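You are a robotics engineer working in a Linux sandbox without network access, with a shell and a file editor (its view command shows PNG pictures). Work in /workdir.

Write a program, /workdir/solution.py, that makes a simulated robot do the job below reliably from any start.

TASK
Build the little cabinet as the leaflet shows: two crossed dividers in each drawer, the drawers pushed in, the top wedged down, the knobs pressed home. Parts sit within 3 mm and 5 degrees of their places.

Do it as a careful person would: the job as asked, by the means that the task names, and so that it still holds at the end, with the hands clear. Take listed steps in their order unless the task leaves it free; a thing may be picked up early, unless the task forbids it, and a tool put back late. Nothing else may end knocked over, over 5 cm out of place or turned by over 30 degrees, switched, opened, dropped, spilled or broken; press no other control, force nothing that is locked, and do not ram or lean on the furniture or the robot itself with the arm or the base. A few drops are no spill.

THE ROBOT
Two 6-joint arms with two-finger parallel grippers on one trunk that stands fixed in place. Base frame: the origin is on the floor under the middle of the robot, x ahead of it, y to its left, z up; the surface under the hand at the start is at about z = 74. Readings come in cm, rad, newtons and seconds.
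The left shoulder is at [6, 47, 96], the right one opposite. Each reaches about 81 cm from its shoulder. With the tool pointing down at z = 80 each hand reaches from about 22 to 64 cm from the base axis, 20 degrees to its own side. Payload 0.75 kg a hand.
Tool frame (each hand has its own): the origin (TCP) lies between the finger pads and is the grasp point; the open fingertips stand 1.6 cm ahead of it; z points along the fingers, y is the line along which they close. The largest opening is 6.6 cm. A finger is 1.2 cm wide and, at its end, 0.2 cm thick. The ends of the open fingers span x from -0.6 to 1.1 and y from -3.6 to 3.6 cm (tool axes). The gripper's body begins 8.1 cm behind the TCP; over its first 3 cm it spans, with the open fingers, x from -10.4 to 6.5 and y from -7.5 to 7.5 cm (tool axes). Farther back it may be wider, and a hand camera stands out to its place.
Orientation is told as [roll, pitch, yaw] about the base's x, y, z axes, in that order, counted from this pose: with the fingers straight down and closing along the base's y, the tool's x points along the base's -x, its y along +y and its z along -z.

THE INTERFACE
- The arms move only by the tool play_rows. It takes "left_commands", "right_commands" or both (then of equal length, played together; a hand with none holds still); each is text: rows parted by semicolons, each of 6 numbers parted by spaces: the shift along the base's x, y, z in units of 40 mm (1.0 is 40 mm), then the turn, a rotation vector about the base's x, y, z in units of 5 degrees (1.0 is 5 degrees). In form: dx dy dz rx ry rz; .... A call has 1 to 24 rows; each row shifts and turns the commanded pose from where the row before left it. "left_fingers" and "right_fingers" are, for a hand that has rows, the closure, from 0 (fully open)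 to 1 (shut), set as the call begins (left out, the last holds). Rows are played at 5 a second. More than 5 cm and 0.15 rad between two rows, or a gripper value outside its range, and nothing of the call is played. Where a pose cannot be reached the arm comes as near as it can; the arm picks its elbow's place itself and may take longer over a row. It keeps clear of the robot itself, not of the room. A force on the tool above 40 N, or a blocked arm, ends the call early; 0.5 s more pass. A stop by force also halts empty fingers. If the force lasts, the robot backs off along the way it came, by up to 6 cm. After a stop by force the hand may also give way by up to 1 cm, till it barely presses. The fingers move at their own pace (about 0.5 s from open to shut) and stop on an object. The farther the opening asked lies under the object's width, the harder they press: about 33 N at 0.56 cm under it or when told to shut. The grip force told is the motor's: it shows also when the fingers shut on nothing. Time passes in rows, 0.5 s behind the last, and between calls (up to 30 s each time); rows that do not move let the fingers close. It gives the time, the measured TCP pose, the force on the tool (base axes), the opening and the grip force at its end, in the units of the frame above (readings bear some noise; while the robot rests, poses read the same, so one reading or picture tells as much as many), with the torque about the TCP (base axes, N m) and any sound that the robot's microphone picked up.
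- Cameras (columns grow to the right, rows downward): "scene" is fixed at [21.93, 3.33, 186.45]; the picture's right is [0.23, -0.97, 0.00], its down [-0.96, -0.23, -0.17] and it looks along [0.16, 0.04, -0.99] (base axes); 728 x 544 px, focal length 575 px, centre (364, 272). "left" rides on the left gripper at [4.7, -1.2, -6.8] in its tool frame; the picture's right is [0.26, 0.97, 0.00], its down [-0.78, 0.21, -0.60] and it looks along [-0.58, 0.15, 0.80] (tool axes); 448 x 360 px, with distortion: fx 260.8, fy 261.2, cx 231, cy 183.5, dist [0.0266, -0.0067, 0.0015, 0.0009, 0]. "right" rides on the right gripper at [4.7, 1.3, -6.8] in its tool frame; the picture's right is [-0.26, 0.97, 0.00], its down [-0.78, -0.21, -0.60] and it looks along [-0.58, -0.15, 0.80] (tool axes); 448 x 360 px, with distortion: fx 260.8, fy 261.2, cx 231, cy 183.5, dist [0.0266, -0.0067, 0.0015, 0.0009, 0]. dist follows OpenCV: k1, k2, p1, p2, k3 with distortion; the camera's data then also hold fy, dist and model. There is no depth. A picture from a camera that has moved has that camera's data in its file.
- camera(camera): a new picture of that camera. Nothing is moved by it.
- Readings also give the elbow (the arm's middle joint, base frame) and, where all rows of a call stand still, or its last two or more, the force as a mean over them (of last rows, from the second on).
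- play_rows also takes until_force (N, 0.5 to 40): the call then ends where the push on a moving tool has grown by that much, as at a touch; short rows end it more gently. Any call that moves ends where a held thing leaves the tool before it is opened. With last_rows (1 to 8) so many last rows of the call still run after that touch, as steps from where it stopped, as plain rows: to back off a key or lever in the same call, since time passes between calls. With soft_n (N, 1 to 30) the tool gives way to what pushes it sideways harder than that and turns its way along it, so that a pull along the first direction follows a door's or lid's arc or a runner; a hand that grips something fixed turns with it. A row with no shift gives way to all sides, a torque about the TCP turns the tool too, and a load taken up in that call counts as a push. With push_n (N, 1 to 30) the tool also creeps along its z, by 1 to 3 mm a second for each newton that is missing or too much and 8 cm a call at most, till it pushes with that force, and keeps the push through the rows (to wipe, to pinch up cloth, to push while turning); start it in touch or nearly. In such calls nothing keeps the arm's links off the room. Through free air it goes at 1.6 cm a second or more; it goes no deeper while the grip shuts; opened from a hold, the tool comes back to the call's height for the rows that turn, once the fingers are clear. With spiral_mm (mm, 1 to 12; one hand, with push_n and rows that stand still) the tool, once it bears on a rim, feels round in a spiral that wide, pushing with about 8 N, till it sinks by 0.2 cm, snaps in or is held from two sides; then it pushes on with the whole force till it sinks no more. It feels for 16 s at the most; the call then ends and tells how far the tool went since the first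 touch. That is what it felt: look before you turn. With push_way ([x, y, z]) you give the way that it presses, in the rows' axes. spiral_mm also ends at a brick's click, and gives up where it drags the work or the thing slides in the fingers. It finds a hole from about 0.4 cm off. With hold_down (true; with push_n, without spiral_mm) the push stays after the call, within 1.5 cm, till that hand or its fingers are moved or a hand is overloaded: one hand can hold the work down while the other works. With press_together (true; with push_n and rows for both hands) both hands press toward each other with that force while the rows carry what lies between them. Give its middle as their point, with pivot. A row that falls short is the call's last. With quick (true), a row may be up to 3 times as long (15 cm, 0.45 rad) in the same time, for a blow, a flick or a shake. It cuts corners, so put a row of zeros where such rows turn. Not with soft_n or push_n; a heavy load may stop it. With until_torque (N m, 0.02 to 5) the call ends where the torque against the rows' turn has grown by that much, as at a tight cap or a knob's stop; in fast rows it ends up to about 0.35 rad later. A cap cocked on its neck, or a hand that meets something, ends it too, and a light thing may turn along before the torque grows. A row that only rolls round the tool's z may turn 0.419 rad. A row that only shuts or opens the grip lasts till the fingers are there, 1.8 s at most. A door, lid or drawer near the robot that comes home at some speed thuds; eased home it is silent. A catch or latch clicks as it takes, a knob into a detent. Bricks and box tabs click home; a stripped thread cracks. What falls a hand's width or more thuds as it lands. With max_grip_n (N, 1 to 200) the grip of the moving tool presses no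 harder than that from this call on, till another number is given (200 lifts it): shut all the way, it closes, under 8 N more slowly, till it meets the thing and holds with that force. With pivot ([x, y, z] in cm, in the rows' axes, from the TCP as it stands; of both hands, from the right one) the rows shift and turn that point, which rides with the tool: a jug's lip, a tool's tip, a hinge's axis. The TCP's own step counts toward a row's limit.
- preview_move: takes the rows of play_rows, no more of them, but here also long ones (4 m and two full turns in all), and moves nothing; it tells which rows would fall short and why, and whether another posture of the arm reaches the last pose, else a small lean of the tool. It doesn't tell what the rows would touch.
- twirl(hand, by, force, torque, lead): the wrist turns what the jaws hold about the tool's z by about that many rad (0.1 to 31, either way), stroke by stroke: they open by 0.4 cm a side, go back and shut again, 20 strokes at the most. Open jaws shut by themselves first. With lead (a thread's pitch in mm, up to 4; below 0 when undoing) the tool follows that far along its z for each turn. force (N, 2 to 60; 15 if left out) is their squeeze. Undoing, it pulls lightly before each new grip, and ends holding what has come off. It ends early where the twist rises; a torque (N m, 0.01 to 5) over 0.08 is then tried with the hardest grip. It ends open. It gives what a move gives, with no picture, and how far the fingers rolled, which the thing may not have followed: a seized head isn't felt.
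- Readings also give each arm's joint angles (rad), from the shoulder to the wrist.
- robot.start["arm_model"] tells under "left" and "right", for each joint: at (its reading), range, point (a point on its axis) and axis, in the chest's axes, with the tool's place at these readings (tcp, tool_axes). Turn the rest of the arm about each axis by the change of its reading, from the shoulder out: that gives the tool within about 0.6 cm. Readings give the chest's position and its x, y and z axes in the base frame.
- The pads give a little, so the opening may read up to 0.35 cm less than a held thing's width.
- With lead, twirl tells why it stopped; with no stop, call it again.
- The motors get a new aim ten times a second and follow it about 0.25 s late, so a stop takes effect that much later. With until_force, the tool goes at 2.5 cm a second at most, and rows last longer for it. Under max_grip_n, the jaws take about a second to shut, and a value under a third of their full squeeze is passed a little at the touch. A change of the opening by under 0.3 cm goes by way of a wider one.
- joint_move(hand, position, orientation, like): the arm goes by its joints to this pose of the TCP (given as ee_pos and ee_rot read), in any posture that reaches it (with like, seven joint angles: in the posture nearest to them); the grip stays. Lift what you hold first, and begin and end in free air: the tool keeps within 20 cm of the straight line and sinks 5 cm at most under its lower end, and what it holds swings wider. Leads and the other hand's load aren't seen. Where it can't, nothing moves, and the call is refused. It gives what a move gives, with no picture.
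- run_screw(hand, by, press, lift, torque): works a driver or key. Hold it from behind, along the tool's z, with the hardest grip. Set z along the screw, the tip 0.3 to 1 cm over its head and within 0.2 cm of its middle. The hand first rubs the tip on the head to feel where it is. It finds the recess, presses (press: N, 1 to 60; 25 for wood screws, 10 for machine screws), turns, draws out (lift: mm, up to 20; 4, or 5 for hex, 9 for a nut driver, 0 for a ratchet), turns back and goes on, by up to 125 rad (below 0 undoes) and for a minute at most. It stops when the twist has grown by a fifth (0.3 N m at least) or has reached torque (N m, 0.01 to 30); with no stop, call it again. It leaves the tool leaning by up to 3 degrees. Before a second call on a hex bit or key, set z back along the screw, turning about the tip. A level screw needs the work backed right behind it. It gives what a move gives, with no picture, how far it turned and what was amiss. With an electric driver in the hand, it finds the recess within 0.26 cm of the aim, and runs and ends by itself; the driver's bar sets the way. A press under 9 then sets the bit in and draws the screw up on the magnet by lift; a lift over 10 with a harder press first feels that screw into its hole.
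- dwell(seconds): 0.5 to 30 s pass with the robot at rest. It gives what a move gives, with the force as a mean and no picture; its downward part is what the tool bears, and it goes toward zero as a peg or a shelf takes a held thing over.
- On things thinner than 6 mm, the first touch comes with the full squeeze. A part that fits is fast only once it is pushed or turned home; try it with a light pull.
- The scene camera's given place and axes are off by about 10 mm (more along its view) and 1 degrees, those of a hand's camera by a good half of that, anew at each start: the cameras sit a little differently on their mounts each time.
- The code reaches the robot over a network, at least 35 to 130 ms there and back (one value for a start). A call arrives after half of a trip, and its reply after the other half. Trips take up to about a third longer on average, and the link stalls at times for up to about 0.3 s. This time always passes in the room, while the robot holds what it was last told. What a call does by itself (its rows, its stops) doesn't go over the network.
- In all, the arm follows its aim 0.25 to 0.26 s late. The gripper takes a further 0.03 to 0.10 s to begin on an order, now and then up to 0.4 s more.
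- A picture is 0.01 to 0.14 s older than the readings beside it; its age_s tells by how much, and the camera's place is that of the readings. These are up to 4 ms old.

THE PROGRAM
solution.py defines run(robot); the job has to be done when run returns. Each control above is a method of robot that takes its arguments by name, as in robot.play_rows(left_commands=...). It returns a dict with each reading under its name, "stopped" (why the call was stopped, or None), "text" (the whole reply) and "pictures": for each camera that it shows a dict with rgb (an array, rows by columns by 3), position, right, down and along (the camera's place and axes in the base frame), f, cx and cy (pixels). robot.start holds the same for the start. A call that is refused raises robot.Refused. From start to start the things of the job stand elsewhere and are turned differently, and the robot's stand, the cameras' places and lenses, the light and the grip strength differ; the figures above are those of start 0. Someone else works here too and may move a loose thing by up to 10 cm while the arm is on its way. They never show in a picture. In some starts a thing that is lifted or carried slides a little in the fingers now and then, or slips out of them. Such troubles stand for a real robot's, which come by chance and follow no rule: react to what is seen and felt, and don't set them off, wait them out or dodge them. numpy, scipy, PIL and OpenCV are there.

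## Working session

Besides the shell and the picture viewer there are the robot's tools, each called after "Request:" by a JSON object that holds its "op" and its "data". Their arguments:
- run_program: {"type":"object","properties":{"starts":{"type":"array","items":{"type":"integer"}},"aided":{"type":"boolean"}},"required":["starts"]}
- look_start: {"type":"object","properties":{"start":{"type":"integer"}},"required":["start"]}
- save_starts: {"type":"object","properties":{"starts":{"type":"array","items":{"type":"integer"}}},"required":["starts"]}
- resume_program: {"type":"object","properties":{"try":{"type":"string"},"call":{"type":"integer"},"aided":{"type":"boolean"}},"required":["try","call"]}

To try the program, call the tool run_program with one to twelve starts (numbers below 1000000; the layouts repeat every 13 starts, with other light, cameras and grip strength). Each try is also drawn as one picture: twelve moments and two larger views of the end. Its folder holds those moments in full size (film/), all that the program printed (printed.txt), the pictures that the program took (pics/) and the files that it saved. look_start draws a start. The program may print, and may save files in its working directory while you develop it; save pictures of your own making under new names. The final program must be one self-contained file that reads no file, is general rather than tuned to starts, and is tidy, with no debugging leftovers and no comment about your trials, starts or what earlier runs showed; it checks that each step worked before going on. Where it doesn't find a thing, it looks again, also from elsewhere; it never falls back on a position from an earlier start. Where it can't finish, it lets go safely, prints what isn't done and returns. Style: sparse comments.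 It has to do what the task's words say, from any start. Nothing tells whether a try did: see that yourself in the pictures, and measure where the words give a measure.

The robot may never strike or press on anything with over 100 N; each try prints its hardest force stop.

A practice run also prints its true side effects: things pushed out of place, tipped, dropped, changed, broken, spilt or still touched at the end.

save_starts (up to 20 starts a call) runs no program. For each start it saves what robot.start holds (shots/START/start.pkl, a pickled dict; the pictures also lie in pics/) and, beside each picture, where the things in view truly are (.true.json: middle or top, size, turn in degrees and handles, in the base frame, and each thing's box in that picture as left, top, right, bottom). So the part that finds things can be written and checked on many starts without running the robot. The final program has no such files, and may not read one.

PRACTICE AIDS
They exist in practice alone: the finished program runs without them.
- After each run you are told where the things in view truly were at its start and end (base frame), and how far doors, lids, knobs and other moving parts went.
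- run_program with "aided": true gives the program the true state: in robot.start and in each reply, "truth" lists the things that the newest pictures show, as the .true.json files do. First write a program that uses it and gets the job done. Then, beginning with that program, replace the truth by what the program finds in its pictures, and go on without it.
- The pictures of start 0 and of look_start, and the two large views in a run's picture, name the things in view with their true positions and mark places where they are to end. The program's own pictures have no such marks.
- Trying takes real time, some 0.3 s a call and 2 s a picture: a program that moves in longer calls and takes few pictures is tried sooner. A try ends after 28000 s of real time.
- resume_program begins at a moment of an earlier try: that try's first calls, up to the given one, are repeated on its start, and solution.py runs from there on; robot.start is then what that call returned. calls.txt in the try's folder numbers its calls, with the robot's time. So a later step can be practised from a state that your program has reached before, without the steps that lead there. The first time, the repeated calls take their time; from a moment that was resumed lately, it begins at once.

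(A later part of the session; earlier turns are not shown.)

```bash
cd /workdir && cat src/j_plan.py
```

```text
STAND_OFF, LIFT, HOVER, RACK_DEPTH, SLOT_DEPTH = 5.0, 2.6, 2.5, 1.5, 1.0
AWKWARD = 4.0
HOLD_DOWN, COUNTER, SNAP_FORCE = 23.0, 0.4, 24.0
HALF_TURN = flat(0, 0, 0, math.pi)
TIP_CORNERS = FINGER_TIP + box_corners((-0.49, 0.49), (-0.18, 0.18), (0,))


class Grip:
    """A way to hold a part: the tool's pose in the part's axes, the width held, and what speaks against it."""

    def __init__(self, tip, across, ahead, width, spare, cost):
        R = np.column_stack([np.cross(across, ahead), across, ahead])
        self.T, self.width, self.cost = pose(tip - R @ FINGER_TIP, R), width, cost
        self.opening, self.parting = min(width + spare, OPEN), width + min(spare, 1.0)


def fan(middles, across, width, leans, beyond=1.0, spare=1.6, cost=0.0, down=-EZ, best=0):
    """Grips whose tips reach beyond each middle, leant about the line of closing by so many degrees."""
    return [Grip(middle + beyond * ahead, flip * across, ahead, width, spare, cost + ((lean - best) / 70) ** 2)
            for lean in (range(-leans, leans + 1, 10) if isinstance(leans, int) else leans)
            for ahead in [rot(across * lean * DEG) @ down] for middle in middles for flip in (1, -1)]


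def low_fan(point, across, width, leans, cost=0.0, best=0, spare=1.6, down=-EZ):
    """Grips on a low part, with the lowest corner of the tips as low as the point."""
    return [grip for lean in leans for grip in fan([point - down * 0.49 * abs(math.sin(lean * DEG))], across, width,
                                                   [lean], 0, spare, cost, down, best)]


def divider_grips(y, half):
    """Across its thickness from above and, for when it has fallen, from other sides and across its height."""
    return (fan([(0, -y, 2.4), (0, y, 2.4)], EX, 0.6, 50) + fan([(0, -y, 0.6), (0, y, 0.6)], EX, 0.6, 50, cost=1, down=EZ)
            + [grip for end in (-1, 1) for grip in fan([(0, end * (half - 0.5), 1.5)], EX, 0.6, 40, cost=1, down=-end * EY)
               + low_fan(vec(-0.14, end * y, 1.5), EZ, 3.0, range(-55, 56, 11), 1, spare=1.2, down=-EX)])


def pushes(point, way):
    """Poses of the shut fingers whose foremost edge bears on a point along the way."""
    basis = rot(np.cross(-EZ, way) * QUARTER) if abs(way[2]) < 0.5 else np.eye(3)
    for heading, lean, roll in itertools.product(range(0, 360, 30), (15, 30, 45, 60), range(0, 360, 45)):
        R = basis @ tool_axes(heading * DEG, lean * DEG, roll * DEG)
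        corners = TIP_CORNERS @ R.T
        foremost = corners[corners @ way > (corners @ way).max() - 0.03].mean(0)
        if R[2, 2] < -0.49:
            yield Grip(point - foremost + R @ FINGER_TIP, R[:, 1], R[:, 2], 0, 0, (lean / 50) ** 2)


class Kind:
    """How parts of one shape are handled: their mass, their grips, the turns that leave them alike, grips that serve
    only to move them about the table, and angles by which the closing fingers can turn them into line."""

    def __init__(self, mass, grips, likes=(HALF_TURN,), table_grips=(), skews=()):
        self.mass, self.grips, self.table_grips = mass, grips, list(table_grips)
        self.likes = np.array([np.eye(4), *likes, *[flat(0, 0, 0, skew * DEG) for skew in skews]])
        self.like_costs = vec(0, *[0] * len(likes), *[3 + abs(skew) / 10 for skew in skews])


SIDE_GRIPS = (fan([(0, 0, 14.9)], EX, 4.0, 70) + fan([(0, 0, 12.9)], EY, 1.2, 70, cost=3)
              + fan([(0, 0, 13.9)], EX, 4.0, (-90, -70, -60, -50, 50, 60, 70, 90), 0, cost=4))
LEANS = range(-45, 46, 9)
KINDS = {
    FOOT: Kind(0.31, fan([(0, y, -0.5) for y in (-8.83, 8.83)], EY, 1.93, 40, 0.8, 0.65)),
    SIDES[1]: Kind(0.11, SIDE_GRIPS, ()),
    SIDES[-1]: Kind(0.11, SIDE_GRIPS, ()),
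    BACK: Kind(0.065, [grip for y in (0, -1.5, 1.5, -3, 3) for grip in fan([(0, y, 12.1)], EX, 0.6, 70, cost=0.1 * y * y)],
               [moved(np.eye(4), turn=math.pi * axis, about=BACK.middle) for axis in (EX, EY, EZ)]),
    TOP: Kind(0.19, fan([(0, 0, 3.3)], EX, 1.6, 50, 1.2)),
    DRAWER: Kind(0.17, fan([(-4.05, y, 2.6) for y in (-1.9, 1.9)], EX, 1.6, 50), (),
                 fan([(4.4, y, 2.6) for y in (-1.9, 1.9)], EX, 0.9, 30, cost=0.5)),
    LONG_DIVIDER: Kind(0.012, divider_grips(1.5, LONG_DIVIDER.high[1])),
    SHORT_DIVIDER: Kind(0.008, divider_grips(1.8, SHORT_DIVIDER.high[1])),
    WEDGE: Kind(0.005, low_fan(vec(-1.5, 0, 0.25), EY, 1.2, LEANS[:6], best=-25)
                + low_fan(vec(-1.5, 0, 0.25), EY, 1.2, LEANS[6:], 1), (),
                [grip for x in (0, -1.5, 1.2) for grip in low_fan(vec(x, 0, 0.25), EY, 1.2, LEANS, 0.2 + abs(x) / 5, spare=2.8)]
                + low_fan(0.25 * EZ, EY, 1.2, LEANS) + low_fan(0.25 * EZ, EX, 4.6, LEANS, 7), (-35, -25, -15, 15, 25, 35)),
    KNOB: Kind(0.005, [grip for roll in range(-90, 91, 15) for grip in fan(
        [(-1.35, 0, 0)], rot(EX * roll * DEG) @ EY, 2.2, (15, 25, 35, 45, 55), 0.55, down=EX, best=25)],
        [pose(R=rot(EX * roll * DEG)) for roll in range(15, 360, 15)]),
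}


class Seat(Frame):
    """Where a part belongs. In its own axes: its leading points, its way in, and the offset at which it enters best."""

    def __init__(self, local, parent=None, depth=0.0, leads=((0, 0, 0),), way=-EZ, entry=(0, 0, 0), shorts=(0.0,),
                 wobble=0.012, tight=False):
        super().__init__(local, parent)
        self.wobble, self.drifts = wobble, []
        self.depth, self.shorts, self.own_way, self.entry, self.tight = depth, shorts, way, vec(*entry), tight
        self.leads = np.array(leads, float)
        self.lead = self.leads.mean(0)

    @property
    def way(self):
        return self.T[:3, :3] @ self.own_way

    def has(self, thing):
        """Whether the thing has been let go in this seat, though it may not be home."""
        return thing.parent is self.parent and thing.seat is not None and norm(thing.seat.place - self.place) < 0.1

    def shortfall(self, thing):
        return (self.place - thing.place) @ self.way

    def short_by(self, distance, beside=0):
        return self.T @ pose(beside - distance * self.own_way)


class Plan:
    def __init__(self, cost, arm, grip, like=None, short=0.0):
        self.cost, self.arm, self.grip, self.like, self.short = cost, arm, grip, like, short
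        self.interim = None


# By hand, grip and shortfall: a lower bound of the cost, and a function that tells the rest.
Placings = collections.namedtuple("Placings", "grips shorts bounds surcharge")


def cheapest(bounds, surcharge, tries=2000):
    """The index of the least cost, and that cost, given lower bounds and a function that tells the rest."""
    best, least = None, math.inf
    for index in zip(*np.unravel_index(np.argsort(bounds, axis=None)[:tries], bounds.shape)):
        if bounds[index] >= least:
            break
        cost = bounds[index] + surcharge(*index)
        if cost < least:
            best, least = index, float(cost)
    return best, least


@contextlib.contextmanager
def imagined(*moves):
    """Lets things stand for a while at other poses, each given with what it would ride on."""
    before = [(thing, thing.local, thing.parent) for thing, _, _ in moves]
    for thing, T, parent in moves:
        thing.put(T, parent)
    try:
        yield
    finally:
        for thing, local, parent in before:
            thing.local, thing.parent = local, parent


class Planner(Survey):
    """Chooses the hand and the grip with which a part can be both taken and placed."""

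    def room(self, arm, qs, gap, skip=(), alone=True):
        """The cost of how near the hand comes to things; infinite if it would touch."""
        least = self.clearance(arm, qs, gap, skip=skip, alone=alone).min()
        return math.inf if least < 0.12 else 2 * math.exp(-least / 0.25)

    def room_at(self, arm, thing, T, qs, gap, alone=True):
        """The same, with the thing standing at another pose."""
        with imagined((thing, T, None)):
            return self.room(arm, qs, gap, alone=alone)

    def placings(self, thing, seat, only=None):
        """The ways to bring a thing to its seat: by either hand, or by one only while the other stays where it is."""
        kind = KINDS[thing.shape]
        grips = kind.grips + kind.table_grips * (seat.parent is None)
        tools = np.array([grip.T for grip in grips])[:, None]
        ends, hover = np.array([seat.short_by(short) for short in seat.shorts]) @ tools, seat.short_by(seat.depth + HOVER) @ tools
        qs, strains = zip(*[arm.reach(ends, backed(ends, 4), hover) for arm in self.arms])
        bounds = (np.array(strains) + [[grip.cost] for grip in grips] + 0.5 * np.array(seat.shorts)
                  + np.maximum(0, -ends[..., 2, 0]) + np.where(hover[..., 2, 2] > -0.15, math.inf, 0))
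        bounds[[only not in (None, arm) for arm in self.arms]] = math.inf

        @functools.cache
        def surcharge(a, g, s):
            arm, run = self.arms[a], qs[a][g, s]
            cost = self.room_at(arm, thing, seat.short_by(seat.shorts[s], seat.entry), run[:2], grips[g].parting, not only)
            if cost < math.inf:
                cost += self.room(arm, run[2:], grips[g].width, [thing])
            return cost + (0.15 * max(0, SNAP_FORCE - arm.strength(run[0], seat.way)) if seat.tight else 0)
        return Placings(grips, seat.shorts, bounds, surcharge)

    def plan(self, thing, placings, start=None):
        """The best of the placings for which the thing can also be taken from its start; None if there is none."""
        (grips, shorts, put_bounds, put_surcharge), kind = placings, KINDS[thing.shape]
        start = thing.T if start is None else start
        tools = start @ kind.likes @ np.array([grip.T for grip in grips])[:, None]
        qs, strains = map(np.array, zip(*[arm.reach(tools, backed(tools, STAND_OFF), pose(LIFT * EZ) @ tools)
                                          for arm in self.arms]))
        bounds = (strains + kind.like_costs + 0.03 * np.abs(qs[..., 0, 5])
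                  + np.where(tools[..., 2, 2] > -0.15, math.inf, 0.3 * (1 + tools[..., 2, 2])))

        @functools.cache
        def take_surcharge(a, g, k):
            return self.room_at(self.arms[a], thing, start, qs[a, g, k, :2], grips[g].opening)

        def surcharge(a, g, s, k):
            cost = put_surcharge(a, g, s)
            return cost + take_surcharge(a, g, k) if cost < math.inf else cost
        index, cost = cheapest(put_bounds[..., None] + bounds[:, :, None], surcharge)
        return index and Plan(cost, self.arms[index[0]], grips[index[1]], kind.likes[index[3]], shorts[index[2]])

    def plan_push(self, thing, seat, points, arms, force, crowding=None):
        """The hand and its pose for pushing the thing home at one of the points, with a force; None if there is none.
        If the other hand is to stay at work, `crowding` tells what a posture costs on that account."""
        grips, alone = [grip for point in points for grip in pushes(point, seat.own_way)], crowding is None
        tools = np.array([grip.T for grip in grips])
        qs, strains = map(np.array, zip(*[arm.reach(seat.short_by(0.5) @ tools, thing.T @ pose(-1.5 * seat.own_way) @ tools,
                                                    seat.short_by(-0.3) @ tools) for arm in arms]))

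        def surcharge(a, g):
            arm, run = arms[a], qs[a, g]
            cost = self.room(arm, run[1:2], 0, alone=alone)
            if cost < math.inf:
                cost += self.room_at(arm, thing, seat.T, run[:1], 0) + self.room(arm, run[2:], 0, [thing], alone)
                cost += 0 if alone else crowding(run[2])
            return cost + 0.01 * rows_between(arm.q, run[1]) + 0.3 * max(0, norm(force) - arm.strength(run[2], unit(force)))
        index, cost = cheapest(strains + [grip.cost for grip in grips], surcharge, 500)
        return index and Plan(cost, arms[index[0]], grips[index[1]])

    def gaps_at(self, shape, poses, things):
        """The least distance of a shape from the things, at each pose."""
        points = shape.skin(1.2)
        cloud = np.array([apply(T, points) for T in poses])
        return least_gap(cloud, np.zeros(len(points)), things, False)

    def on_the_table(self, shape, T):
        cells = np.round(cells_of(apply(T, shape.middle + 1.1 * (shape.corners - shape.middle)))).astype(int)
        return bool(np.all((cells >= 0) & (cells < self.table.shape)) and self.table[tuple(cells.T)].all())

    def free_places(self, thing, near, avoid, count=1500):
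        """Poses on the table, about a point and the nearest first, at which the thing would have room, and how much."""
        rest = RESTS[thing.shape][0] if thing.shape in RESTS else resting(thing.shape, levelling(thing.T))
        offsets = self.rng.normal(size=(count, 2)) * self.rng.uniform(2, 24, (count, 1))
        sway = 0.6 if thing.shape is KNOB or (thing.shape is not WEDGE and rest[2, 2] > 0.9) else math.pi
        poses = [flat(*(near + offset), 0, yaw_of(thing.T) * (thing.shape is not KNOB) + self.rng.uniform(-sway, sway)) @ rest
                 for offset in offsets[np.argsort(np.linalg.norm(offsets, axis=1))]]
        gaps, margins = (self.gaps_at(thing.shape, poses, things) for things in (self.obstacles([thing]), avoid))
        return [(T, gap) for T, gap, margin in zip(poses, gaps, margins)
                if gap > 1.5 and margin > 0.5 and self.on_the_table(thing.shape, T)]

    def cost_of(self, thing, placings):
        plan = self.plan(thing, placings)
        return plan.cost if plan else math.inf

    def plan_move(self, thing, near, onward, avoid):
        """A free place about a point and the plan that puts the thing there; `onward` tells the cost of going on from it."""
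        grips = KINDS[thing.shape].grips + KINDS[thing.shape].table_grips
        easiest = self.plan(thing, Placings(grips, (0.0,), np.tile([[grip.cost] for grip in grips], (2, 1, 1)), lambda *_: 0.0))
        found, places = [], self.free_places(thing, near, avoid) if easiest else []
        for k, (T, gap) in enumerate(places[::1 + len(places) // 150]):
            plan = len(found) < 5 and self.plan(thing, self.placings(thing, Seat(T)))
            if plan and plan.cost < easiest.cost + 2 + 0.04 * k:
                with imagined((thing, T, None)):
                    cost = onward()
                found += [(cost + plan.cost - 0.6 * gap, Seat(T), plan)] * (cost < math.inf)
        return min(found, key=lambda entry: entry[0])[1:] if found else None

    def plan_stopover(self, divider):
        """A seat in the rack for a fallen divider, upright or else on end, with its cost and its plan; None if there is none."""
        rack, half, found = self.the(DIVIDER_RACK), divider.shape.high[1], []
        taken = [thing.local[0, 3] for thing in self.things if thing.parent is rack and thing is not divider]
        for slot, shape in SLOTS:
            if shape is divider.shape and all(abs(x - slot[0, 3]) > 1 for x in taken):
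                upright = Seat(slot, rack, RACK_DEPTH, (half * EY, -half * EY))
                on_end = [Seat(slot @ turn @ pose((0, 1.5, half), rot(EX * QUARTER)), rack, SLOT_DEPTH,
                               [(0, -half, 0), (0, -half, 3)], -EY, wobble=0.07) for turn in (np.eye(4), HALF_TURN)]
                for seat in [upright] + on_end:
                    plan = self.plan(divider, self.placings(divider, seat))
                    if plan:
                        with imagined((divider, seat.T, rack)):
                            onward = 0 if seat is upright else 5 + self.cost_of(divider, self.placings(divider, upright))
                        found += [(plan.cost + onward, seat, plan)] * (onward < math.inf)
        return min(found, key=lambda entry: entry[0]) if found else None

    def plan_shove(self, thing):
        """A hand, and where its shut fingers begin and end a sweep that takes the thing to a handier place; or None."""
        corners, middle, sweeps = apply(thing.T, thing.shape.corners), middle_of(thing), []
        lowered = flat(*middle[:2], 0) @ resting(thing.shape, rotvec(levelled(thing.T)[:3, :3]))
        for heading, length in itertools.product(range(0, 360, 20), (3, 6, 10)):
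            way = rot(EZ * heading * DEG) @ EX
            poses = [moved(thing.T, share * length * way) for share in np.linspace(0, 1, 5)] + [moved(lowered, length * way)]
            gaps, behind = self.gaps_at(thing.shape, poses, self.obstacles([thing])), ((middle - corners) @ way).max()
            reach = min(abs(norm((middle + length * way - shoulder)[:2]) - 42) for shoulder in SHOULDER.values())
            grazing = max(0, min(gaps[0], 0) - gaps[:-1].min())
            if grazing < 0.8 and self.on_the_table(thing.shape, poses[-1]):
                sweeps.append((0.3 * reach - gaps[-1] + 5 * grazing + 0.2 * behind + self.rng.uniform(0, 0.5),
                               pose(-(behind + 1.5) * way), pose((length - behind) * way)))
        turns = [tool_axes(*angles * DEG) for angles in np.mgrid[0:360:30, 0:56:11, 0:360:45].reshape(3, -1).T]
        tools = np.array([pose(vec(*middle[:2], corners[:, 2].min() + 0.3 - (TIP_CORNERS @ R[2]).min())
                               - R @ FINGER_TIP * (1, 1, 0), R) for R in turns])
        if not sweeps:
            return None
        costs, starts, ends = (np.array(column)[:, None] for column in zip(*sweeps))
        starts, ends = starts @ tools, ends @ tools
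        qs, strains = map(np.array, zip(*[arm.reach(pose(LIFT * EZ) @ starts, starts, ends) for arm in self.arms]))

        def surcharge(a, s, g):
            arm, run = self.arms[a], qs[a, s, g]
            return self.room(arm, run[:2], 0) + self.room(arm, np.linspace(run[1], run[2], 5), 0, [thing])
        index, _ = cheapest(strains + costs + tools[:, 2, 2], surcharge)
        return index and (self.arms[index[0]], starts[index[1:]], ends[index[1:]])

    def plan_handover(self, thing, placings):
        """A pose in the air at which the thing can change hands, the giver's plan and the taker's."""
        found = []
        for x, y, yaw in itertools.product((28, 33), (-5, 0, 5), (-20, 0, 20)):
            T = flat(x, y, TABLE + 12, yaw * DEG)
            taking = self.gaps_at(thing.shape, [T], self.obstacles([thing]))[0] > 2.5 and self.plan(thing, placings, T)
            if taking:
                with taking.arm.imagined(taking.arm.joints(T @ taking.like @ taking.grip.T)):
                    giving = self.plan(thing, self.placings(thing, Seat(T), self.other(taking.arm)))
                if giving:
                    found.append((giving.cost + taking.cost, T, giving, taking))
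        return min(found, key=lambda entry: entry[0])[1:] if found else None
```

```bash
cd /workdir && cat src/m_job.py src/n_run.py src/l_press.py
```

```text
BUILDING_ROOM = Shape([((-7, 8), (-10.1, 10.1), (-2.2, 17)), ((-18, 0), (-7.5, 7.5), (-0.6, 13))])
SURROUNDINGS = Shape(pieces=BUILDING_ROOM.pieces + [box_corners((-9, 24), (-17, 17), (-2.2, 3))])


def side_seat(foot, sign):
    return Seat(pose((0, sign * SIDE_Y, 0)), foot, TENON_DEPTH, box_corners((-3, 3), (0,), (-TENON_DEPTH,)))


def back_seat(foot):
    return Seat(pose((GROOVE_X, 0, 0)), foot, SIDE_HEIGHT, (7 * EY, -7 * EY), shorts=(0.0, 0.7, 1.4, 2.1, 2.8))


def divider_seat(drawer, shape):
    return Seat(flat(CROSSING_X, 0, DRAWER_FLOOR, QUARTER * (shape is SHORT_DIVIDER)), drawer, DRAWER_HEIGHT - DRAWER_FLOOR,
                (shape.low * EY, shape.high * EY))


def drawer_seat(foot, level):
    return Seat(pose((-0.55, 0, RUNNER_TOPS[level])), foot, 9.9, box_corners((DRAWER_HALF,), (-6.5, 6.5), (1.8,)), EX,
                (0, 0, 0.25 if level == 2 else 0.1), (0.0, 2.0, 3.0, 3.7, 4.3, 5.0))


def top_seat(foot):
    return Seat(pose((0, 0, SIDE_HEIGHT)), foot, TENON_TOP - SIDE_HEIGHT, (SIDE_Y * EY, -SIDE_Y * EY))


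def wedge_seat(foot, sign):
    return Seat(flat(0, sign * (SIDE_Y + 0.3), SIDE_HEIGHT + TOP_THICKNESS, -sign * QUARTER), foot, 2.6, [(2.3, 0, 0.4)], EX,
                (0, 0, 0.15), (0.0, 1.2))


def knob_seat(drawer):
    return Seat(pose((-DRAWER_HALF, 0, HOLE_HEIGHT)), drawer, PEG_LENGTH, [PEG_LENGTH * EX], EX, wobble=0.06, tight=True)


class Job(Press):
    """The leaflet's steps."""

    def begin(self):
        self.find_mounts()
        for arm in self.arms:
            self.place_joints(arm, PARKED[arm.side])
        view = self.view()
        self.find_large_parts(view)
        self.map_table(view)
        self.find_arm_errors()
        self.look(None)
        self.map_table(self.views[0])
        self.note_small_parts(self.views[0])

    def sites(self):
        """Poses of the foot at which the large things leave room to build, the likeliest first, each with a cost."""
        foot = self.the(FOOT)
        places = np.array(list(itertools.product(range(40, 53), range(-6, 17), range(-20, 21, 10))))
        poses = [flat(x, y, TABLE + FOOT_HEIGHT, yaw * DEG) for x, y, yaw in places]
        things = self.obstacles([foot])
        gaps = self.gaps_at(BUILDING_ROOM, poses, [thing for thing in things if thing.shape not in RESTS])
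        crowding = 3 * np.exp(-np.abs(gaps) / 0.8) + 2 * (self.gaps_at(BUILDING_ROOM, poses, things) < 0.3)
        odds = crowding + (((places - (45, 3, -5)) / (5, 10, 20)) ** 2).sum(1) + self.rng.uniform(size=len(places))
        return [(poses[k], crowding[k]) for k in np.argsort(odds) if gaps[k] > 0.3]

    def carcass(self, site):
        """The large parts in their order, each with its seat."""
        foot = self.the(FOOT)
        return [(foot, Seat(site)), *[(self.the(SIDES[sign]), side_seat(foot, sign)) for sign in (1, -1)],
                (self.the(BACK), back_seat(foot)),
                *[(drawer, drawer_seat(foot, level)) for level, drawer in enumerate(self.all_of(DRAWER))],
                (self.the(TOP), top_seat(foot))]

    def later_cost(self, site, thing):
        """What it would cost to mount a wedge or a knob from where it lies, once the large parts stand at a site."""
        seat = knob_seat(self.all_of(DRAWER)[1]) if thing.shape is KNOB else wedge_seat(self.the(FOOT), 1)
        with contextlib.ExitStack() as built:
            for large, place in self.carcass(site):
                built.enter_context(imagined((large, place.T, place.parent)))
            return self.cost_of(thing, self.placings(thing, seat))

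    def effort(self, site):
        """What the building would cost with the foot at a site."""
        foot, drawers = self.the(FOOT), self.all_of(DRAWER)
        knobs = [thing for thing in self.things + self.spots if thing.shape is KNOB] + [part(KNOB)] * 3
        steps = [*self.carcass(site), *[(part(WEDGE), wedge_seat(foot, sign)) for sign in (1, -1)],
                 (knobs[0], knob_seat(drawers[0])), (knobs[1], knob_seat(drawers[2]))]
        total = 0
        with contextlib.ExitStack() as built:
            for thing, seat in steps:
                placings = self.placings(thing, seat)
                plan = self.plan(thing, placings)
                cost = cheapest(placings.bounds, placings.surcharge)[1] + 3
                if plan is None and (cost == math.inf or thing.shape in (FOOT, *SIDES.values())):
                    return math.inf
                total += min(cost, plan.cost) if plan else cost
                built.enter_context(imagined((thing, seat.T, seat.parent)))
            press = self.plan_press(knobs[0], knob_seat(drawers[0]))
        return total + 2 * press.cost if press else math.inf

    def choose_site(self):
        rated = []
        for site, crowding in self.sites()[:80]:
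            with imagined(*[(thing, moved(thing.T, -50 * EZ), None) for thing in self.in_the_way(site, RESTS)]):
                cost = self.effort(site) + crowding
            if cost < math.inf:
                rated.append((cost, site))
            if len(rated) == 8:
                break
        if not rated:
            raise Trouble("there is no room to build")
        return min(rated, key=lambda entry: entry[0])[1]

    def in_the_way(self, site, shapes, room=BUILDING_ROOM):
        return [thing for thing in self.things + self.spots if thing.parent is None and thing.shape in shapes
                and self.gaps_at(thing.shape, [thing.T], [Frame(site, None, room)])[0] < 0.2]

    def clear(self, site):
        """Moves the small parts that lie in the way, or that no hand could take once the cabinet stands."""
        near = apply(site, (-14, 0, 0))[:2]
        for thing in self.in_the_way(site, RESTS, SURROUNDINGS):
            thing = self.identify(thing) if thing in self.spots else thing
            later = functools.partial(self.later_cost, site, thing)
            if thing and (thing in self.in_the_way(site, RESTS) or later() == math.inf):
                if not self.relocate(thing, near, later, [Frame(site, None, BUILDING_ROOM)]):
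                    self.relocate(thing, near, avoid=[Frame(site, None, SURROUNDINGS)])
        for thing in self.in_the_way(site, RESTS):
            raise Trouble(f"a {thing.name} is in the way")

    def urgent(self, thing, cost):
        """Whether a loose part lies where the work is done, or keeps the fingers from a fallen divider."""
        if thing.shape not in DIVIDERS:
            return thing in self.in_the_way(self.the(FOOT).T, [thing.shape])
        near = [other for other in self.all_of(*DIVIDERS if thing.parent else [DRAWER]) if other.parent is None]
        return self.gaps_at(thing.shape, [thing.T], near)[0] < 1.8 and (cost < math.inf or thing.parent is None)

    def part_for(self, shape, seat):
        """The part that is in the seat or in a hand; else the loose one that is easiest to bring there."""
        for thing in self.all_of(shape):
            if seat.has(thing) or self.holder(thing):
                return thing
        if shape in RESTS:
            self.find_small_part(shape)
        costs = {thing: self.cost_of(thing, self.placings(thing, seat)) for thing in self.all_of(shape)
                 if thing.parent is None or thing.parent.shape is DIVIDER_RACK}
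        return min(costs, key=lambda thing: (not self.urgent(thing, costs[thing]), costs[thing], -thing.place[0]))

    def set_foot(self):
        foot = self.the(FOOT)
        if not self.holder(foot):
            self.site = self.choose_site()
            self.clear(self.site)
            self.fetch(foot, Seat(self.site))
        self.lay_down(self.holder(foot), self.site)

    def set_side(self, sign):
        self.mount(self.the(SIDES[sign]), side_seat(self.the(FOOT), sign))

    def set_back(self):
        self.mount(self.the(BACK), back_seat(self.the(FOOT)))

    def set_divider(self, drawer, shape):
        seat = divider_seat(drawer, shape)
        divider = self.part_for(shape, seat)

        def effort():
            cost = max(self.cost_of(one, self.placings(one, divider_seat(drawer, one.shape))) for one in both)
            return cost if cost < 2 else math.inf
        both = [one for one in (divider, self.part_for(SHORT_DIVIDER, divider_seat(drawer, SHORT_DIVIDER)))
                if one.root.shape is DIVIDER_RACK and tilt_of(one.T) < 0.3]
        if divider in both and effort() == math.inf:
            self.relocate(drawer, drawer.place[:2], effort, [Frame(self.the(FOOT).T, None, BUILDING_ROOM)])
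        self.mount(divider, seat)

    def set_drawer(self, level):
        seat = drawer_seat(self.the(FOOT), level)
        drawer = self.part_for(DRAWER, seat)
        self.mount(drawer, seat)
        if norm(drawer.place - seat.place) > 0.2:
            knobs = [knob for knob in self.all_of(KNOB) if knob.parent is drawer]
            self.push(drawer, seat, apply(knobs[0].local, KNOB_HEAD) if knobs else vec(-DRAWER_HALF, 0, 2.95))

    def set_top(self):
        self.mount(self.the(TOP), top_seat(self.the(FOOT)))

    def set_wedge(self, sign):
        seat = wedge_seat(self.the(FOOT), sign)
        wedge = self.part_for(WEDGE, seat)
        self.mount(wedge, seat)
        if norm(wedge.place - seat.place) > 0.3:
            self.push(wedge, seat, vec(-2.3, 0, 0.65), 1.5)

    def set_knob(self, level):
        seat = knob_seat(sorted(self.all_of(DRAWER), key=lambda drawer: drawer.place[2])[level])
        knob = self.part_for(KNOB, seat)
        self.mount(knob, seat)
        if knob not in self.fast:
            self.press(knob, seat)

    def look_over(self):
        """Looks at all that is loose in the finished cabinet, and pushes home what has crept."""
        for level in range(3):
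            self.set_drawer(level)
        for sign in (1, -1):
            self.set_wedge(sign)

    def leave(self):
        """Puts down what the hands hold and takes them out of the way."""
        for arm in self.arms:
            with contextlib.suppress(Trouble):
                if arm.held and self.holds(arm):
                    self.put_back(arm)
            with contextlib.suppress(Trouble):
                self.park(arm)

    def steps(self):
        """What is to be done, in order: a name, the method and its arguments."""
        drawers, levels = sorted(self.all_of(DRAWER), key=lambda drawer: drawer.place[0]), ("bottom", "middle", "top")
        return ([("foot", self.set_foot)] + [(NAMES[SIDES[sign]], self.set_side, sign) for sign in (1, -1)]
                + [("back", self.set_back)]
                + [(f"{NAMES[shape]} {k + 1}", self.set_divider, drawer, shape)
                   for k, drawer in enumerate(drawers) for shape in (LONG_DIVIDER, SHORT_DIVIDER)]
                + [(f"{name} drawer", self.set_drawer, k) for k, name in enumerate(levels)] + [("top", self.set_top)]
                + [("left wedge", self.set_wedge, 1), ("right wedge", self.set_wedge, -1)]
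                + [(f"{name} knob", self.set_knob, k) for k, name in enumerate(levels)] + [("last check", self.look_over)])
def prepared(robot):
    """A job that knows where the parts are."""
    for tries_left in (2, 1, 0):
        job = Job(robot)
        try:
            job.begin()
            return job
        except Trouble:
            job.leave()
            if not tries_left:
                raise


def run(robot):
    try:
        job = prepared(robot)
    except Trouble as trouble:
        print(f"Nothing is built, because {trouble}.")
        return
    steps = job.steps()
    try:
        while steps:
            job.attempt(*steps[0][1:])
            del steps[0]
        print("The cabinet is built.")
    except Trouble as trouble:
        print(f"Not done, because {trouble}:", ", ".join(name for name, *_ in steps))
    job.leave()
class Press(Hands):
    """Presses the knobs home while the other hand holds the cabinet down."""

    @contextlib.contextmanager
    def held_down(self, arm, way):
        """Keeps the cabinet from sliding or tipping; gives the arm's commanded posture for a push along the way."""
        top, other = self.the(TOP), self.other(arm)
        ahead = other.joints(moved(other.tool.T, (0.5 if other.held else 2) * way))
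        pressing = other.command(ahead, 0, min(SNAP_FORCE, other.strength(ahead, way)) * way)

        def answer(push):
            return -HOLD_DOWN * EZ - COUNTER * push * way

        def crowding(q):
            """The robot also stops two hands whose commanded poses would meet."""
            gaps = 0
            for own, others in ((q, ahead), (arm.command(q, 0, answer(SNAP_FORCE)), pressing)):
                with other.imagined(others):
                    gaps += least_gap(*arm.cloud([own], 0), other.body, False)[0]
            return 2 * FAR - gaps + self.rng.uniform(0, 0.5)
        points = [vec(-3.7, y * np.sign(SHOULDER[arm.side][1]), TOP_THICKNESS) for y in (1, 3.5)]
        plan = self.plan_push(top, Seat(top.local, top.parent), points, [arm], 1.15 * answer(SNAP_FORCE), crowding)
        if plan is None:
            raise Trouble("no hand can hold the cabinet down")
        self.face(top, -EZ, plan, False)
        self.touch(top, -EZ, plan)
        q = arm.q
        try:
            self.play({arm: [arm.command(q, 0, share * answer(0)) for share in (0.2, 0.4, 0.6, 0.8, 1, 1)]})
            yield lambda push: arm.command(q, 0, answer(push))
        finally:
            self.withdraw(arm, -EZ)

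    def bear(self, arm, thing, way, bracing):
        """Presses ever harder, as far as the arm can, till the thing snaps home."""
        start, aside, snaps, other = arm.tool.T, np.zeros(3), self.snaps, self.other(arm)

        def strayed():
            return apply(arm.tool.T, FINGER_TIP) - apply(start, FINGER_TIP)

        def in_line():
            return arm.joints(moved(start, way * np.clip(strayed() @ way, 0, 0.6)))
        try:
            for force in np.linspace(5, min(SNAP_FORCE, 1.05 * arm.strength(arm.q, way)), 8):
                aside -= 4 * (strayed() - way * (strayed() @ way))
                self.play({arm: [arm.command(in_line(), 0, force * way + aside)] * 2, other: [bracing(force)] * 2})
                if self.snaps > snaps or norm(strayed()) > 1.1:
                    break
            self.play({arm: [arm.command(arm.q, 0)] * 3, other: [bracing(0)] * 3})
            if arm.held:
                self.follow(arm, [in_line()] * 2, force=2 * way)
        finally:
            self.unsure(self.the(FOOT), 0.1, 0.01)
            if self.snaps > snaps:
                self.fast.add(thing)

    def lean(self, arm, seat, beside):
        """Lays the knob's peg lightly against the drawer; tells where the joints' readings then put the fingertips."""
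        self.dip(arm, seat, beside, 0.3)
        self.follow(arm, [arm.joints(self.carrying(arm, seat.short_by(seat.depth - 0.3, beside)))] * 4, force=4 * seat.way)
        return arm.read_tip()

    def work_in(self, arm, seat, eyes, short):
        """A peg sinks too little into its hole for that to be seen, so its depth is felt from the drawer's front."""
        if not seat.tight:
            return super().work_in(arm, seat, eyes, short)
        self.slide(arm, self.carrying(arm, seat.short_by(seat.depth + 0.6, 0.9 * EY)), 0.5)
        self.seated(seat.parent, seat.parent.seat)
        front = self.lean(arm, seat, 0.9 * EY)
        self.review(arm, seat, eyes)
        self.slide(arm, moved(arm.tool.T, -0.5 * seat.way), 0.5)
        seat.drifts.clear()

        def enters(beside):
            sunk = (self.lean(arm, seat, beside) - front) @ seat.way > 0.13
            if not sunk:
                self.review(arm, seat, eyes)
            return sunk
        self.peck(arm, seat, enters)
        # A peg that has gone in must not be pulled at, whatever ends the pressing.
        with contextlib.suppress(Trouble), self.held_down(self.other(arm), seat.way) as bracing:
            self.bear(arm, arm.held, seat.way, bracing)
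        if (arm.read_tip() - front) @ seat.way < 0.3:
            raise Trouble("the knob does not enter")

    def plan_press(self, knob, seat):
        return self.plan_push(knob, seat, [KNOB_HEAD], self.arms, SNAP_FORCE * seat.way)

    def press(self, knob, seat):
        """Presses a knob home with the shut fingers."""
        if any(arm.adrift for arm in self.arms):
            self.recover(False)
        plan = self.plan_press(knob, seat)
        if plan is None:
            raise Trouble("no hand reaches the knob to press it")
        arm = plan.arm
        self.face(knob, seat.own_way, plan)
        with self.held_down(self.other(arm), seat.way) as bracing:
            self.touch(knob, seat.own_way, plan)
            try:
                self.bear(arm, knob, seat.way, bracing)
            finally:
                self.withdraw(arm, seat.way)
        if knob not in self.fast:
            raise Trouble("the knob does not snap home")
        self.seated(knob, seat)
        self.confirm([knob], arm)
```

```bash
cd /workdir && cat src/f_find.py
```

```text
CELL = 0.25
FIELD_X, FIELD_Y = np.arange(8, 92, CELL), np.arange(-68, 72, CELL)
FIELD = np.stack(np.meshgrid(FIELD_X, FIELD_Y, indexing="ij"), -1)
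RIM = 44


def from_above(view, z):
    """The picture redrawn on the field's grid at one height, and where it has anything to show."""
    local = apply(inv(view.frame.T), np.dstack([FIELD, np.full(FIELD.shape[:2], z)]))
    pixels = view.lens(local).astype(np.float32)
    shown = (local[..., 2] > 1) & np.all((pixels > 2) & (pixels < view.size - 3), -1)
    return cv2.remap(view.image, pixels[..., 0], pixels[..., 1], cv2.INTER_LINEAR,
                     borderMode=cv2.BORDER_REPLICATE), shown


def cells_of(points):
    return (np.asarray(points)[..., :2] - FIELD[0, 0]) / CELL


def paint(mask, points):
    hull = cv2.convexHull(np.round(cells_of(points)[:, ::-1].clip(-2000, 2000)).astype(np.int32))
    cv2.fillConvexPoly(mask, hull, 1)


def covered(view, things, z):
    """The cells at one height that the things hide from the view."""
    mask, eye = np.zeros(FIELD.shape[:2], np.uint8), view.frame.place
    for thing in things:
        for piece in thing.shape.pieces:
            rays = apply(thing.T, piece) - eye
            paint(mask, eye + rays * ((z - eye[2]) / np.minimum(rays[:, 2], -0.5))[:, None])
    return mask


def disc(radius):
    size = 2 * round(radius / CELL) + 1
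    return cv2.getStructuringElement(cv2.MORPH_ELLIPSE, (size, size))


def peaks(score, count, apart):
    score = score.astype(np.float32)
    for _ in range(count):
        i, j = np.unravel_index(score.argmax(), score.shape)
        yield i, j, float(score[i, j])
        cv2.circle(score, (int(j), int(i)), int(apart), -1e9, -1)


def spaced(ends, count):
    """Points spaced evenly along edges, with the direction and the index of the edge at each."""
    lengths = np.linalg.norm(ends[:, 1] - ends[:, 0], axis=1)
    marks = (np.arange(count) + 0.5) * lengths.sum() / count
    which = np.searchsorted(np.cumsum(lengths), marks)
    ways = (ends[:, 1] - ends[:, 0])[which] / lengths[which, None]
    return ends[which, 1] - ways * (np.cumsum(lengths)[which] - marks)[:, None], ways, which


def level_edges(members):
    """Samples of the upper, level edges of an assembly, and their directions, by height."""
    points, ways, _ = spaced(np.concatenate([apply(m.T, m.shape.ends[m.shape.convex & np.any(
        m.shape.normals @ m.T[2, :3] > 0.9, 1)]) for m in members]), 90)
    levels = np.round(points[:, 2] * 2)
    return {points[levels == z, 2].mean(): (points[levels == z, :2], ways[levels == z, :2])
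            for z in np.unique(levels) if np.sum(levels == z) > 5}


def flat_places(view, members, yaws, count, known=()):
    """Shifts and turns on the table under which an assembly, posed about the origin, matches the picture best."""
    rows, columns = (n - 2 * RIM for n in FIELD.shape[:2])
    sums = np.zeros((len(yaws), (rows + 1) // 2, (columns + 1) // 2), np.uint16)
    for level, (points, ways) in level_edges(members).items():
        maps = widened(edge_maps(from_above(view, level)[0]), 2)
        maps[:, cv2.dilate(covered(view, list(known) + view.blockers, level), disc(0.5)) > 0] = 60
        for total, yaw in zip(sums, yaws):
            R = rot(EZ * yaw)[:2, :2]
            cells = np.round(points @ R.T / CELL).astype(int).clip(-RIM, RIM) + RIM
            for (i, j), k in zip(cells, direction_index(*(ways @ R.T).T)):
                total += maps[k, i:i + rows:2, j:j + columns:2]
    return [flat(*FIELD[RIM + 2 * i, RIM + 2 * j], 0, yaws[sums[:, i, j].argmax()])
            for i, j, _ in peaks(sums.max(0), count, 5)]


def height_map(things):
    heights = np.full(FIELD.shape[:2], TABLE)
    for thing in things:
        for piece in thing.shape.pieces:
            mask, corners = np.zeros(heights.shape, np.uint8), apply(thing.T, piece)
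            paint(mask, corners)
            heights = np.maximum(heights, mask * corners[:, 2].max())
    return cv2.erode(heights, np.ones((3, 3)))


def silhouette(view, things):
    mask, back = np.zeros(view.image.shape[:2], np.uint8), inv(view.frame.T)
    for piece in (apply(back @ thing.T, piece) for thing in things for piece in thing.shape.pieces):
        ahead = piece[:, 2] > 1
        cuts = [a + (b - a) * (1 - a[2]) / (b[2] - a[2]) for a in piece[ahead] for b in piece[~ahead]]
        if ahead.any():
            pixels = view.lens(np.array([*piece[ahead], *cuts]))
            cv2.fillConvexPoly(mask, cv2.convexHull(pixels.clip(-9000, 9000).astype(np.int32)), 1)
    return mask > 0


def unexplained(view, things):
    """The view's edge maps, with the edges of the things and of what blocks the view played down."""
    maps, known = np.array(edge_maps(view.image)), Outline(view, things, things, step=1.5)
    maps[:, cv2.dilate(silhouette(view, view.blockers).astype(np.uint8), np.ones((7, 7))) > 0] = 50
    for (u, v), k in zip(known.pixels.astype(int), direction_index(known.along[:, 1], known.along[:, 0])):
        own = np.arange(k - 1, k + 2) % DIRECTIONS, slice(v - 2, v + 4), slice(u - 2, u + 4)
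        maps[own] = np.minimum(maps[own], 80)
    return maps


def woodiness(view, things):
    """Up to 1, how like the upper face of a large part each pixel is; 0 where a known one or the robot stands."""
    red, known = view.image[..., 0], silhouette(view, [thing for thing in things if thing.shape in LIGHT_PARTS])
    return np.clip(10 * red / np.percentile(red[known], 75) - 8, -0.5, 1) * ~(known | silhouette(view, view.blockers))


def projected(view, points, turns, places):
    """The pixels of a shape's points at each of many poses, also rounded, and which of them are in the picture."""
    back = inv(view.frame.T)
    pixels = view.lens(points @ (back[:3, :3] @ turns).transpose(0, 2, 1) + apply(back, places)[:, None])
    u, v = np.moveaxis((pixels + 0.5).clip(0, view.size - 1).astype(int), -1, 0)
    return pixels, u, v, np.all((pixels > 0) & (pixels < view.size), 2)


class Fall:
    """Finds how a shape has come to rest among the things about a point, from a scene view and further ones.
    Many poses at once are given as turns and places; their merit counts in cm of matching edges."""

    def __init__(self, views, shape, point, things, rng):
        self.views, self.shape, self.point, self.rng = views, shape, point, rng
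        self.things = [Frame(thing.T, None, SLOTTED.get(thing.shape, thing.shape)) for thing in things]
        self.heights, self.wood = height_map(self.things), woodiness(views[0], self.things)
        self.edges = [unexplained(view, self.things) for view in views]
        self.scales = [view.focal[0] / norm(point - view.frame.place) for view in views]

    def hovering(self, turns, places):
        skin = self.shape.skin(0.25 * self.shape.radius) @ turns.transpose(0, 2, 1) + places[:, None]
        i, j = np.moveaxis(np.round(cells_of(skin)).astype(int).clip(0, np.array(self.heights.shape) - 1), -1, 0)
        return (skin[..., 2] - self.heights[i, j]).min(1)

    def landings(self, count=15000):
        shape, rng = self.shape, self.rng
        odds = np.repeat((shape.high - shape.low) ** -0.5, 2)
        faces = Rotation.from_rotvec(math.pi / 2 * np.array([EY, -EY, EX, -EX, 0 * EX, 2 * EX]))
        tilts = rng.normal(0, 0.5, (count, 3)) * (rng.uniform(size=(count, 3)) < (0.4, 0.4, 0))
        turns = (Rotation.from_rotvec(np.outer(rng.uniform(0, 2 * math.pi, count), EZ)) * Rotation.from_rotvec(tilts)
                 * faces[rng.choice(6, count, p=odds / odds.sum())]).as_matrix()
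        places = self.point + rng.standard_t(2, (count, 3)).clip(-8, 8) * (2 + 0.3 * shape.radius) - turns @ shape.middle
        return turns, places - np.outer(self.hovering(turns, places), EZ)

    def body_merit(self, turns, places):
        """For covering wood in the scene view, for resting on something and for being near the point."""
        view, shape = self.views[0], self.shape
        eyes, size = np.einsum("nji,nj->ni", turns, view.frame.place - places), shape.high - shape.low
        _, u, v, _ = projected(view, shape.middle + 0.8 * (shape.skin(0.4 * shape.radius) - shape.middle), turns, places)
        area = np.abs(eyes) @ (size.prod() / size) / np.linalg.norm(eyes, axis=1)
        return (2 * area * self.wood[v, u].mean(1) / shape.radius
                - 1.5 * shape.radius * np.abs(self.hovering(turns, places)).clip(0.2, 2)
                - 0.4 * np.linalg.norm(places + turns @ shape.middle - self.point, axis=1))

    def edge_merit(self, view, maps, turns, places):
        shape, ends = self.shape, self.shape.ends[self.shape.convex]
        points, ways, which = spaced(ends, 48)
        normals, eyes = shape.normals[shape.convex][which], np.einsum("nji,nj->ni", turns, view.frame.place - places)
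        facing = np.einsum("mkj,nj->nmk", normals, eyes) > np.einsum("mkj,mj->mk", normals, points)
        pixels, u, v, shown = projected(view, points, turns, places)
        along = projected(view, points + 0.1 * ways, turns, places)[0] - pixels
        lengths = np.linalg.norm(along, axis=2) * np.linalg.norm(np.diff(ends, axis=1), axis=2).sum() / 4.8
        hits = maps[direction_index(along[..., 1], along[..., 0]), v, u] / 175 - 0.45
        return np.sum(shown * (facing[..., 0] != facing[..., 1]) * lengths * hits, 1)

    def guesses(self):
        """Poses, drawn at random and bred, at which the shape's outline roughly matches."""
        shape, flocks = self.shape, (self.landings() for _ in range(12))
        for blur, keep in ((0.5, 500), (0.4, 400), (0.3, 300), (0.2, 200)):
            maps = [widened(own, max(1, round(blur * scale))) for own, scale in zip(self.edges, self.scales)]
            merits, turns, places = map(np.concatenate, zip(*[(self.body_merit(*flock) + sum(
                self.edge_merit(view, own, *flock) / scale for view, own, scale in zip(self.views, maps, self.scales)), *flock)
                for flock in flocks]))
            order, leaders = np.argsort(-merits)[:8000], []
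            corners = box_corners(*zip(shape.low, shape.high)) @ turns[order].transpose(0, 2, 1) + places[order, None]
            while len(order) and len(leaders) < keep:
                leaders.append(order[0])
                apart = np.abs(corners - corners[0]).max((1, 2)) > 1.2
                order, corners = order[apart], corners[apart]
            parents = np.repeat(leaders, 40)
            spin, shift = self.rng.normal(0, blur, (2, len(parents), 3)) * (self.rng.uniform(size=(2, len(parents), 3)) < 0.5)
            children = Rotation.from_rotvec(spin / (0.4 * shape.radius)).as_matrix() @ turns[parents]
            flocks = [(turns[leaders], places[leaders]),
                      (children, places[parents] + shift + (turns[parents] - children) @ shape.middle)]
        return [pose(places[k], turns[k]) for k in leaders]

    def polished(self, T, level=False):
        """The merit of the best match near a pose, with each edge in the pictures counted once, and that match."""
        thing, prior = Frame(T, None, self.shape), lying(T, 0.4, 0.15, 0.1) if level else spread(0.4, 0.15)
        fit = Fit(self.views, [thing], self.things + [thing], [thing], prior, 5).refine((5, 3, 2))
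        merit = self.body_merit(thing.T[None, :3, :3], thing.place[None])[0]
        for view, maps, scale in zip(self.views, self.edges, self.scales):
            outline = Outline(view, [thing], fit.things, step=2)
            u, v = np.round(outline.pixels).astype(int).T[:, None] + np.mgrid[-1:2, -1:2].reshape(2, 9, 1)
            cells = np.unique(np.ravel_multi_index((direction_index(*outline.along.T[::-1]), v, u), maps.shape))
            merit += np.sum(maps.flat[cells] / 175 - 0.35) / (3 * scale)
        return merit + self.shape.radius * (3 * fit.overall() + 0.3 * level), fit.overall(), thing.T

    def settled(self, T):
        level = levelled(T)
        level[:3, 3] += apply(T, self.shape.middle) - apply(level, self.shape.middle)
        return moved(level, -EZ * self.hovering(level[None, :3, :3], level[None, :3, 3]))

    def best(self, hints):
        """The share of edges that match at the likeliest pose, and that pose."""
        results = [self.polished(T) for T in self.guesses()] + [self.polished(T, True) for T in hints]
        middle = self.shape.middle
        flips = [moved(np.eye(4), turn=math.pi * axis, about=middle) for axis in (EX, EY, EZ, 0 * EZ, 0 * EZ)]
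        for count in (12, 6, 4, 3):
            results.sort(key=lambda result: -result[0])
            results += [self.polished(self.settled(T), True) for _, _, T in results[:count]]
            results += [self.polished(moved(T @ flip, *self.rng.normal(0, 0.02 * count, (2, 3)) * [[1], [0.6]], apply(T, middle)))
                        for _, _, T in results[:count] for flip in flips]
        global DBG; DBG = sorted(results, key=lambda result: -result[0])
        return max(results, key=lambda result: result[0])[1:]


def unlike_table(image, free):
    """How much redder each cell is than the table, and how bright it is beside the table round it."""
    red, green = image[..., 0], image[..., 1]
    hue = cv2.GaussianBlur((red - green) / (red + green + 8), (0, 0), 0.6)
    middle = free & (np.abs(FIELD[..., 0] - 52) < 22) & (np.abs(FIELD[..., 1] - 5) < 48)
    off = hue - np.percentile(hue[middle if middle.sum() > 500 else free], 35)
    table = (free & (off < 0.03)).astype(np.float32)
    around = cv2.blur(green * table, (41, 41)) + 0.01 * np.median(green[table > 0])
    return off, green * (cv2.blur(table, (41, 41)) + 0.01) / around


def largest(mask):
    count, labels, stats, _ = cv2.connectedComponentsWithStats(mask.astype(np.uint8))
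    return labels == (1 + stats[1:, cv2.CC_STAT_AREA].argmax() if count > 1 else 1)


def table_and_leaflet(view, things):
    """The cells of the table that things can lie on, and a prism round the leaflet."""
    image, shown = from_above(view, TABLE)
    taken = cv2.dilate(covered(view, things, TABLE), disc(1)) > 0
    free = shown & ~taken & (cv2.dilate(covered(view, view.blockers, TABLE), disc(3)) == 0)
    off, _ = unlike_table(image, free)
    plain = cv2.morphologyEx((free & (off < 0.035)).astype(np.uint8), cv2.MORPH_OPEN, disc(0.75))
    table, leaflet = np.zeros_like(plain), np.zeros_like(plain)
    paint(table, FIELD[largest(cv2.morphologyEx(plain | taken, cv2.MORPH_CLOSE, disc(1.5)))])
    other = table & free & (plain == 0) & (FIELD[..., 0] > 58)
    outline = FIELD[largest(cv2.morphologyEx(other, cv2.MORPH_OPEN, disc(2.5)))]
    if len(outline) < 1500:
        return table > 0, None
    corners = cv2.approxPolyDP(cv2.convexHull(outline.astype(np.float32)), 1.2, True)[:, 0]
    paint(leaflet, corners)
    return (table > 0) & (cv2.dilate(leaflet, disc(1.5)) == 0), Shape(
        pieces=[[(x + 0.25 * rise, y, TABLE + rise) for x, y in corners for rise in (0, 30)]])


def dark_spots(view, things, table):
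    """Small dark parts on the table, the plainest first: the place of each, and its yaw if it is long."""
    level, half = TABLE + 1.3, 14
    image, shown = from_above(view, level)
    hidden = cv2.morphologyEx(cv2.dilate(covered(view, things, level), disc(0.25)), cv2.MORPH_CLOSE, disc(1))
    hidden |= cv2.dilate(covered(view, view.blockers, level), disc(2))
    free = shown & (cv2.erode(table.astype(np.uint8), disc(1)) > 0) & (hidden == 0)
    if free.sum() < 500:
        return []
    off, light = unlike_table(image, free)
    dark = np.pad(np.clip((off - 0.02) / 0.04, 0, 1) * np.clip((0.8 - light) / 0.2, 0, 1) * free, 3 * half)
    grid = np.mgrid[-half:half + 1, -half:half + 1] * CELL
    yaws, edges = [None], [np.hypot(*grid) - 1.05]
    for yaw in np.arange(12) * math.pi / 12:
        along, across = np.tensordot(rot(EZ * yaw)[:2, :2].T, grid, 1)
        yaws.append(yaw), edges.append(np.maximum(np.abs(along) - 2.2, np.abs(across) - 0.6))
    kernels = [((e < 0) / np.sum(e < 0) - 0.7 * (np.abs(e - 0.9) < 0.35) / np.sum(np.abs(e - 0.9) < 0.35))
               .astype(np.float32) for e in edges]
    dark, spots = dark.astype(np.float32), []
    for i, j, _ in peaks(cv2.blur(dark, (5, 5)), 16, 6):
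        window = dark[max(i - 2 * half, 0):i + 2 * half + 1, max(j - 2 * half, 0):j + 2 * half + 1]
        scores = np.array([cv2.matchTemplate(window, kernel, cv2.TM_CCORR) for kernel in kernels])
        k, di, dj = np.unravel_index(scores.argmax(), scores.shape)
        if scores.max() > 0.3:
            window[di:di + 2 * half + 1, dj:dj + 2 * half + 1] *= edges[k] > 0.45
            spots.append((scores.max(), FIELD[0, 0] + CELL * vec(i + di - 4 * half, j + dj - 4 * half), yaws[k]))
    return [(place, yaw) for _, place, yaw in sorted(spots, key=lambda spot: -spot[0])]
```

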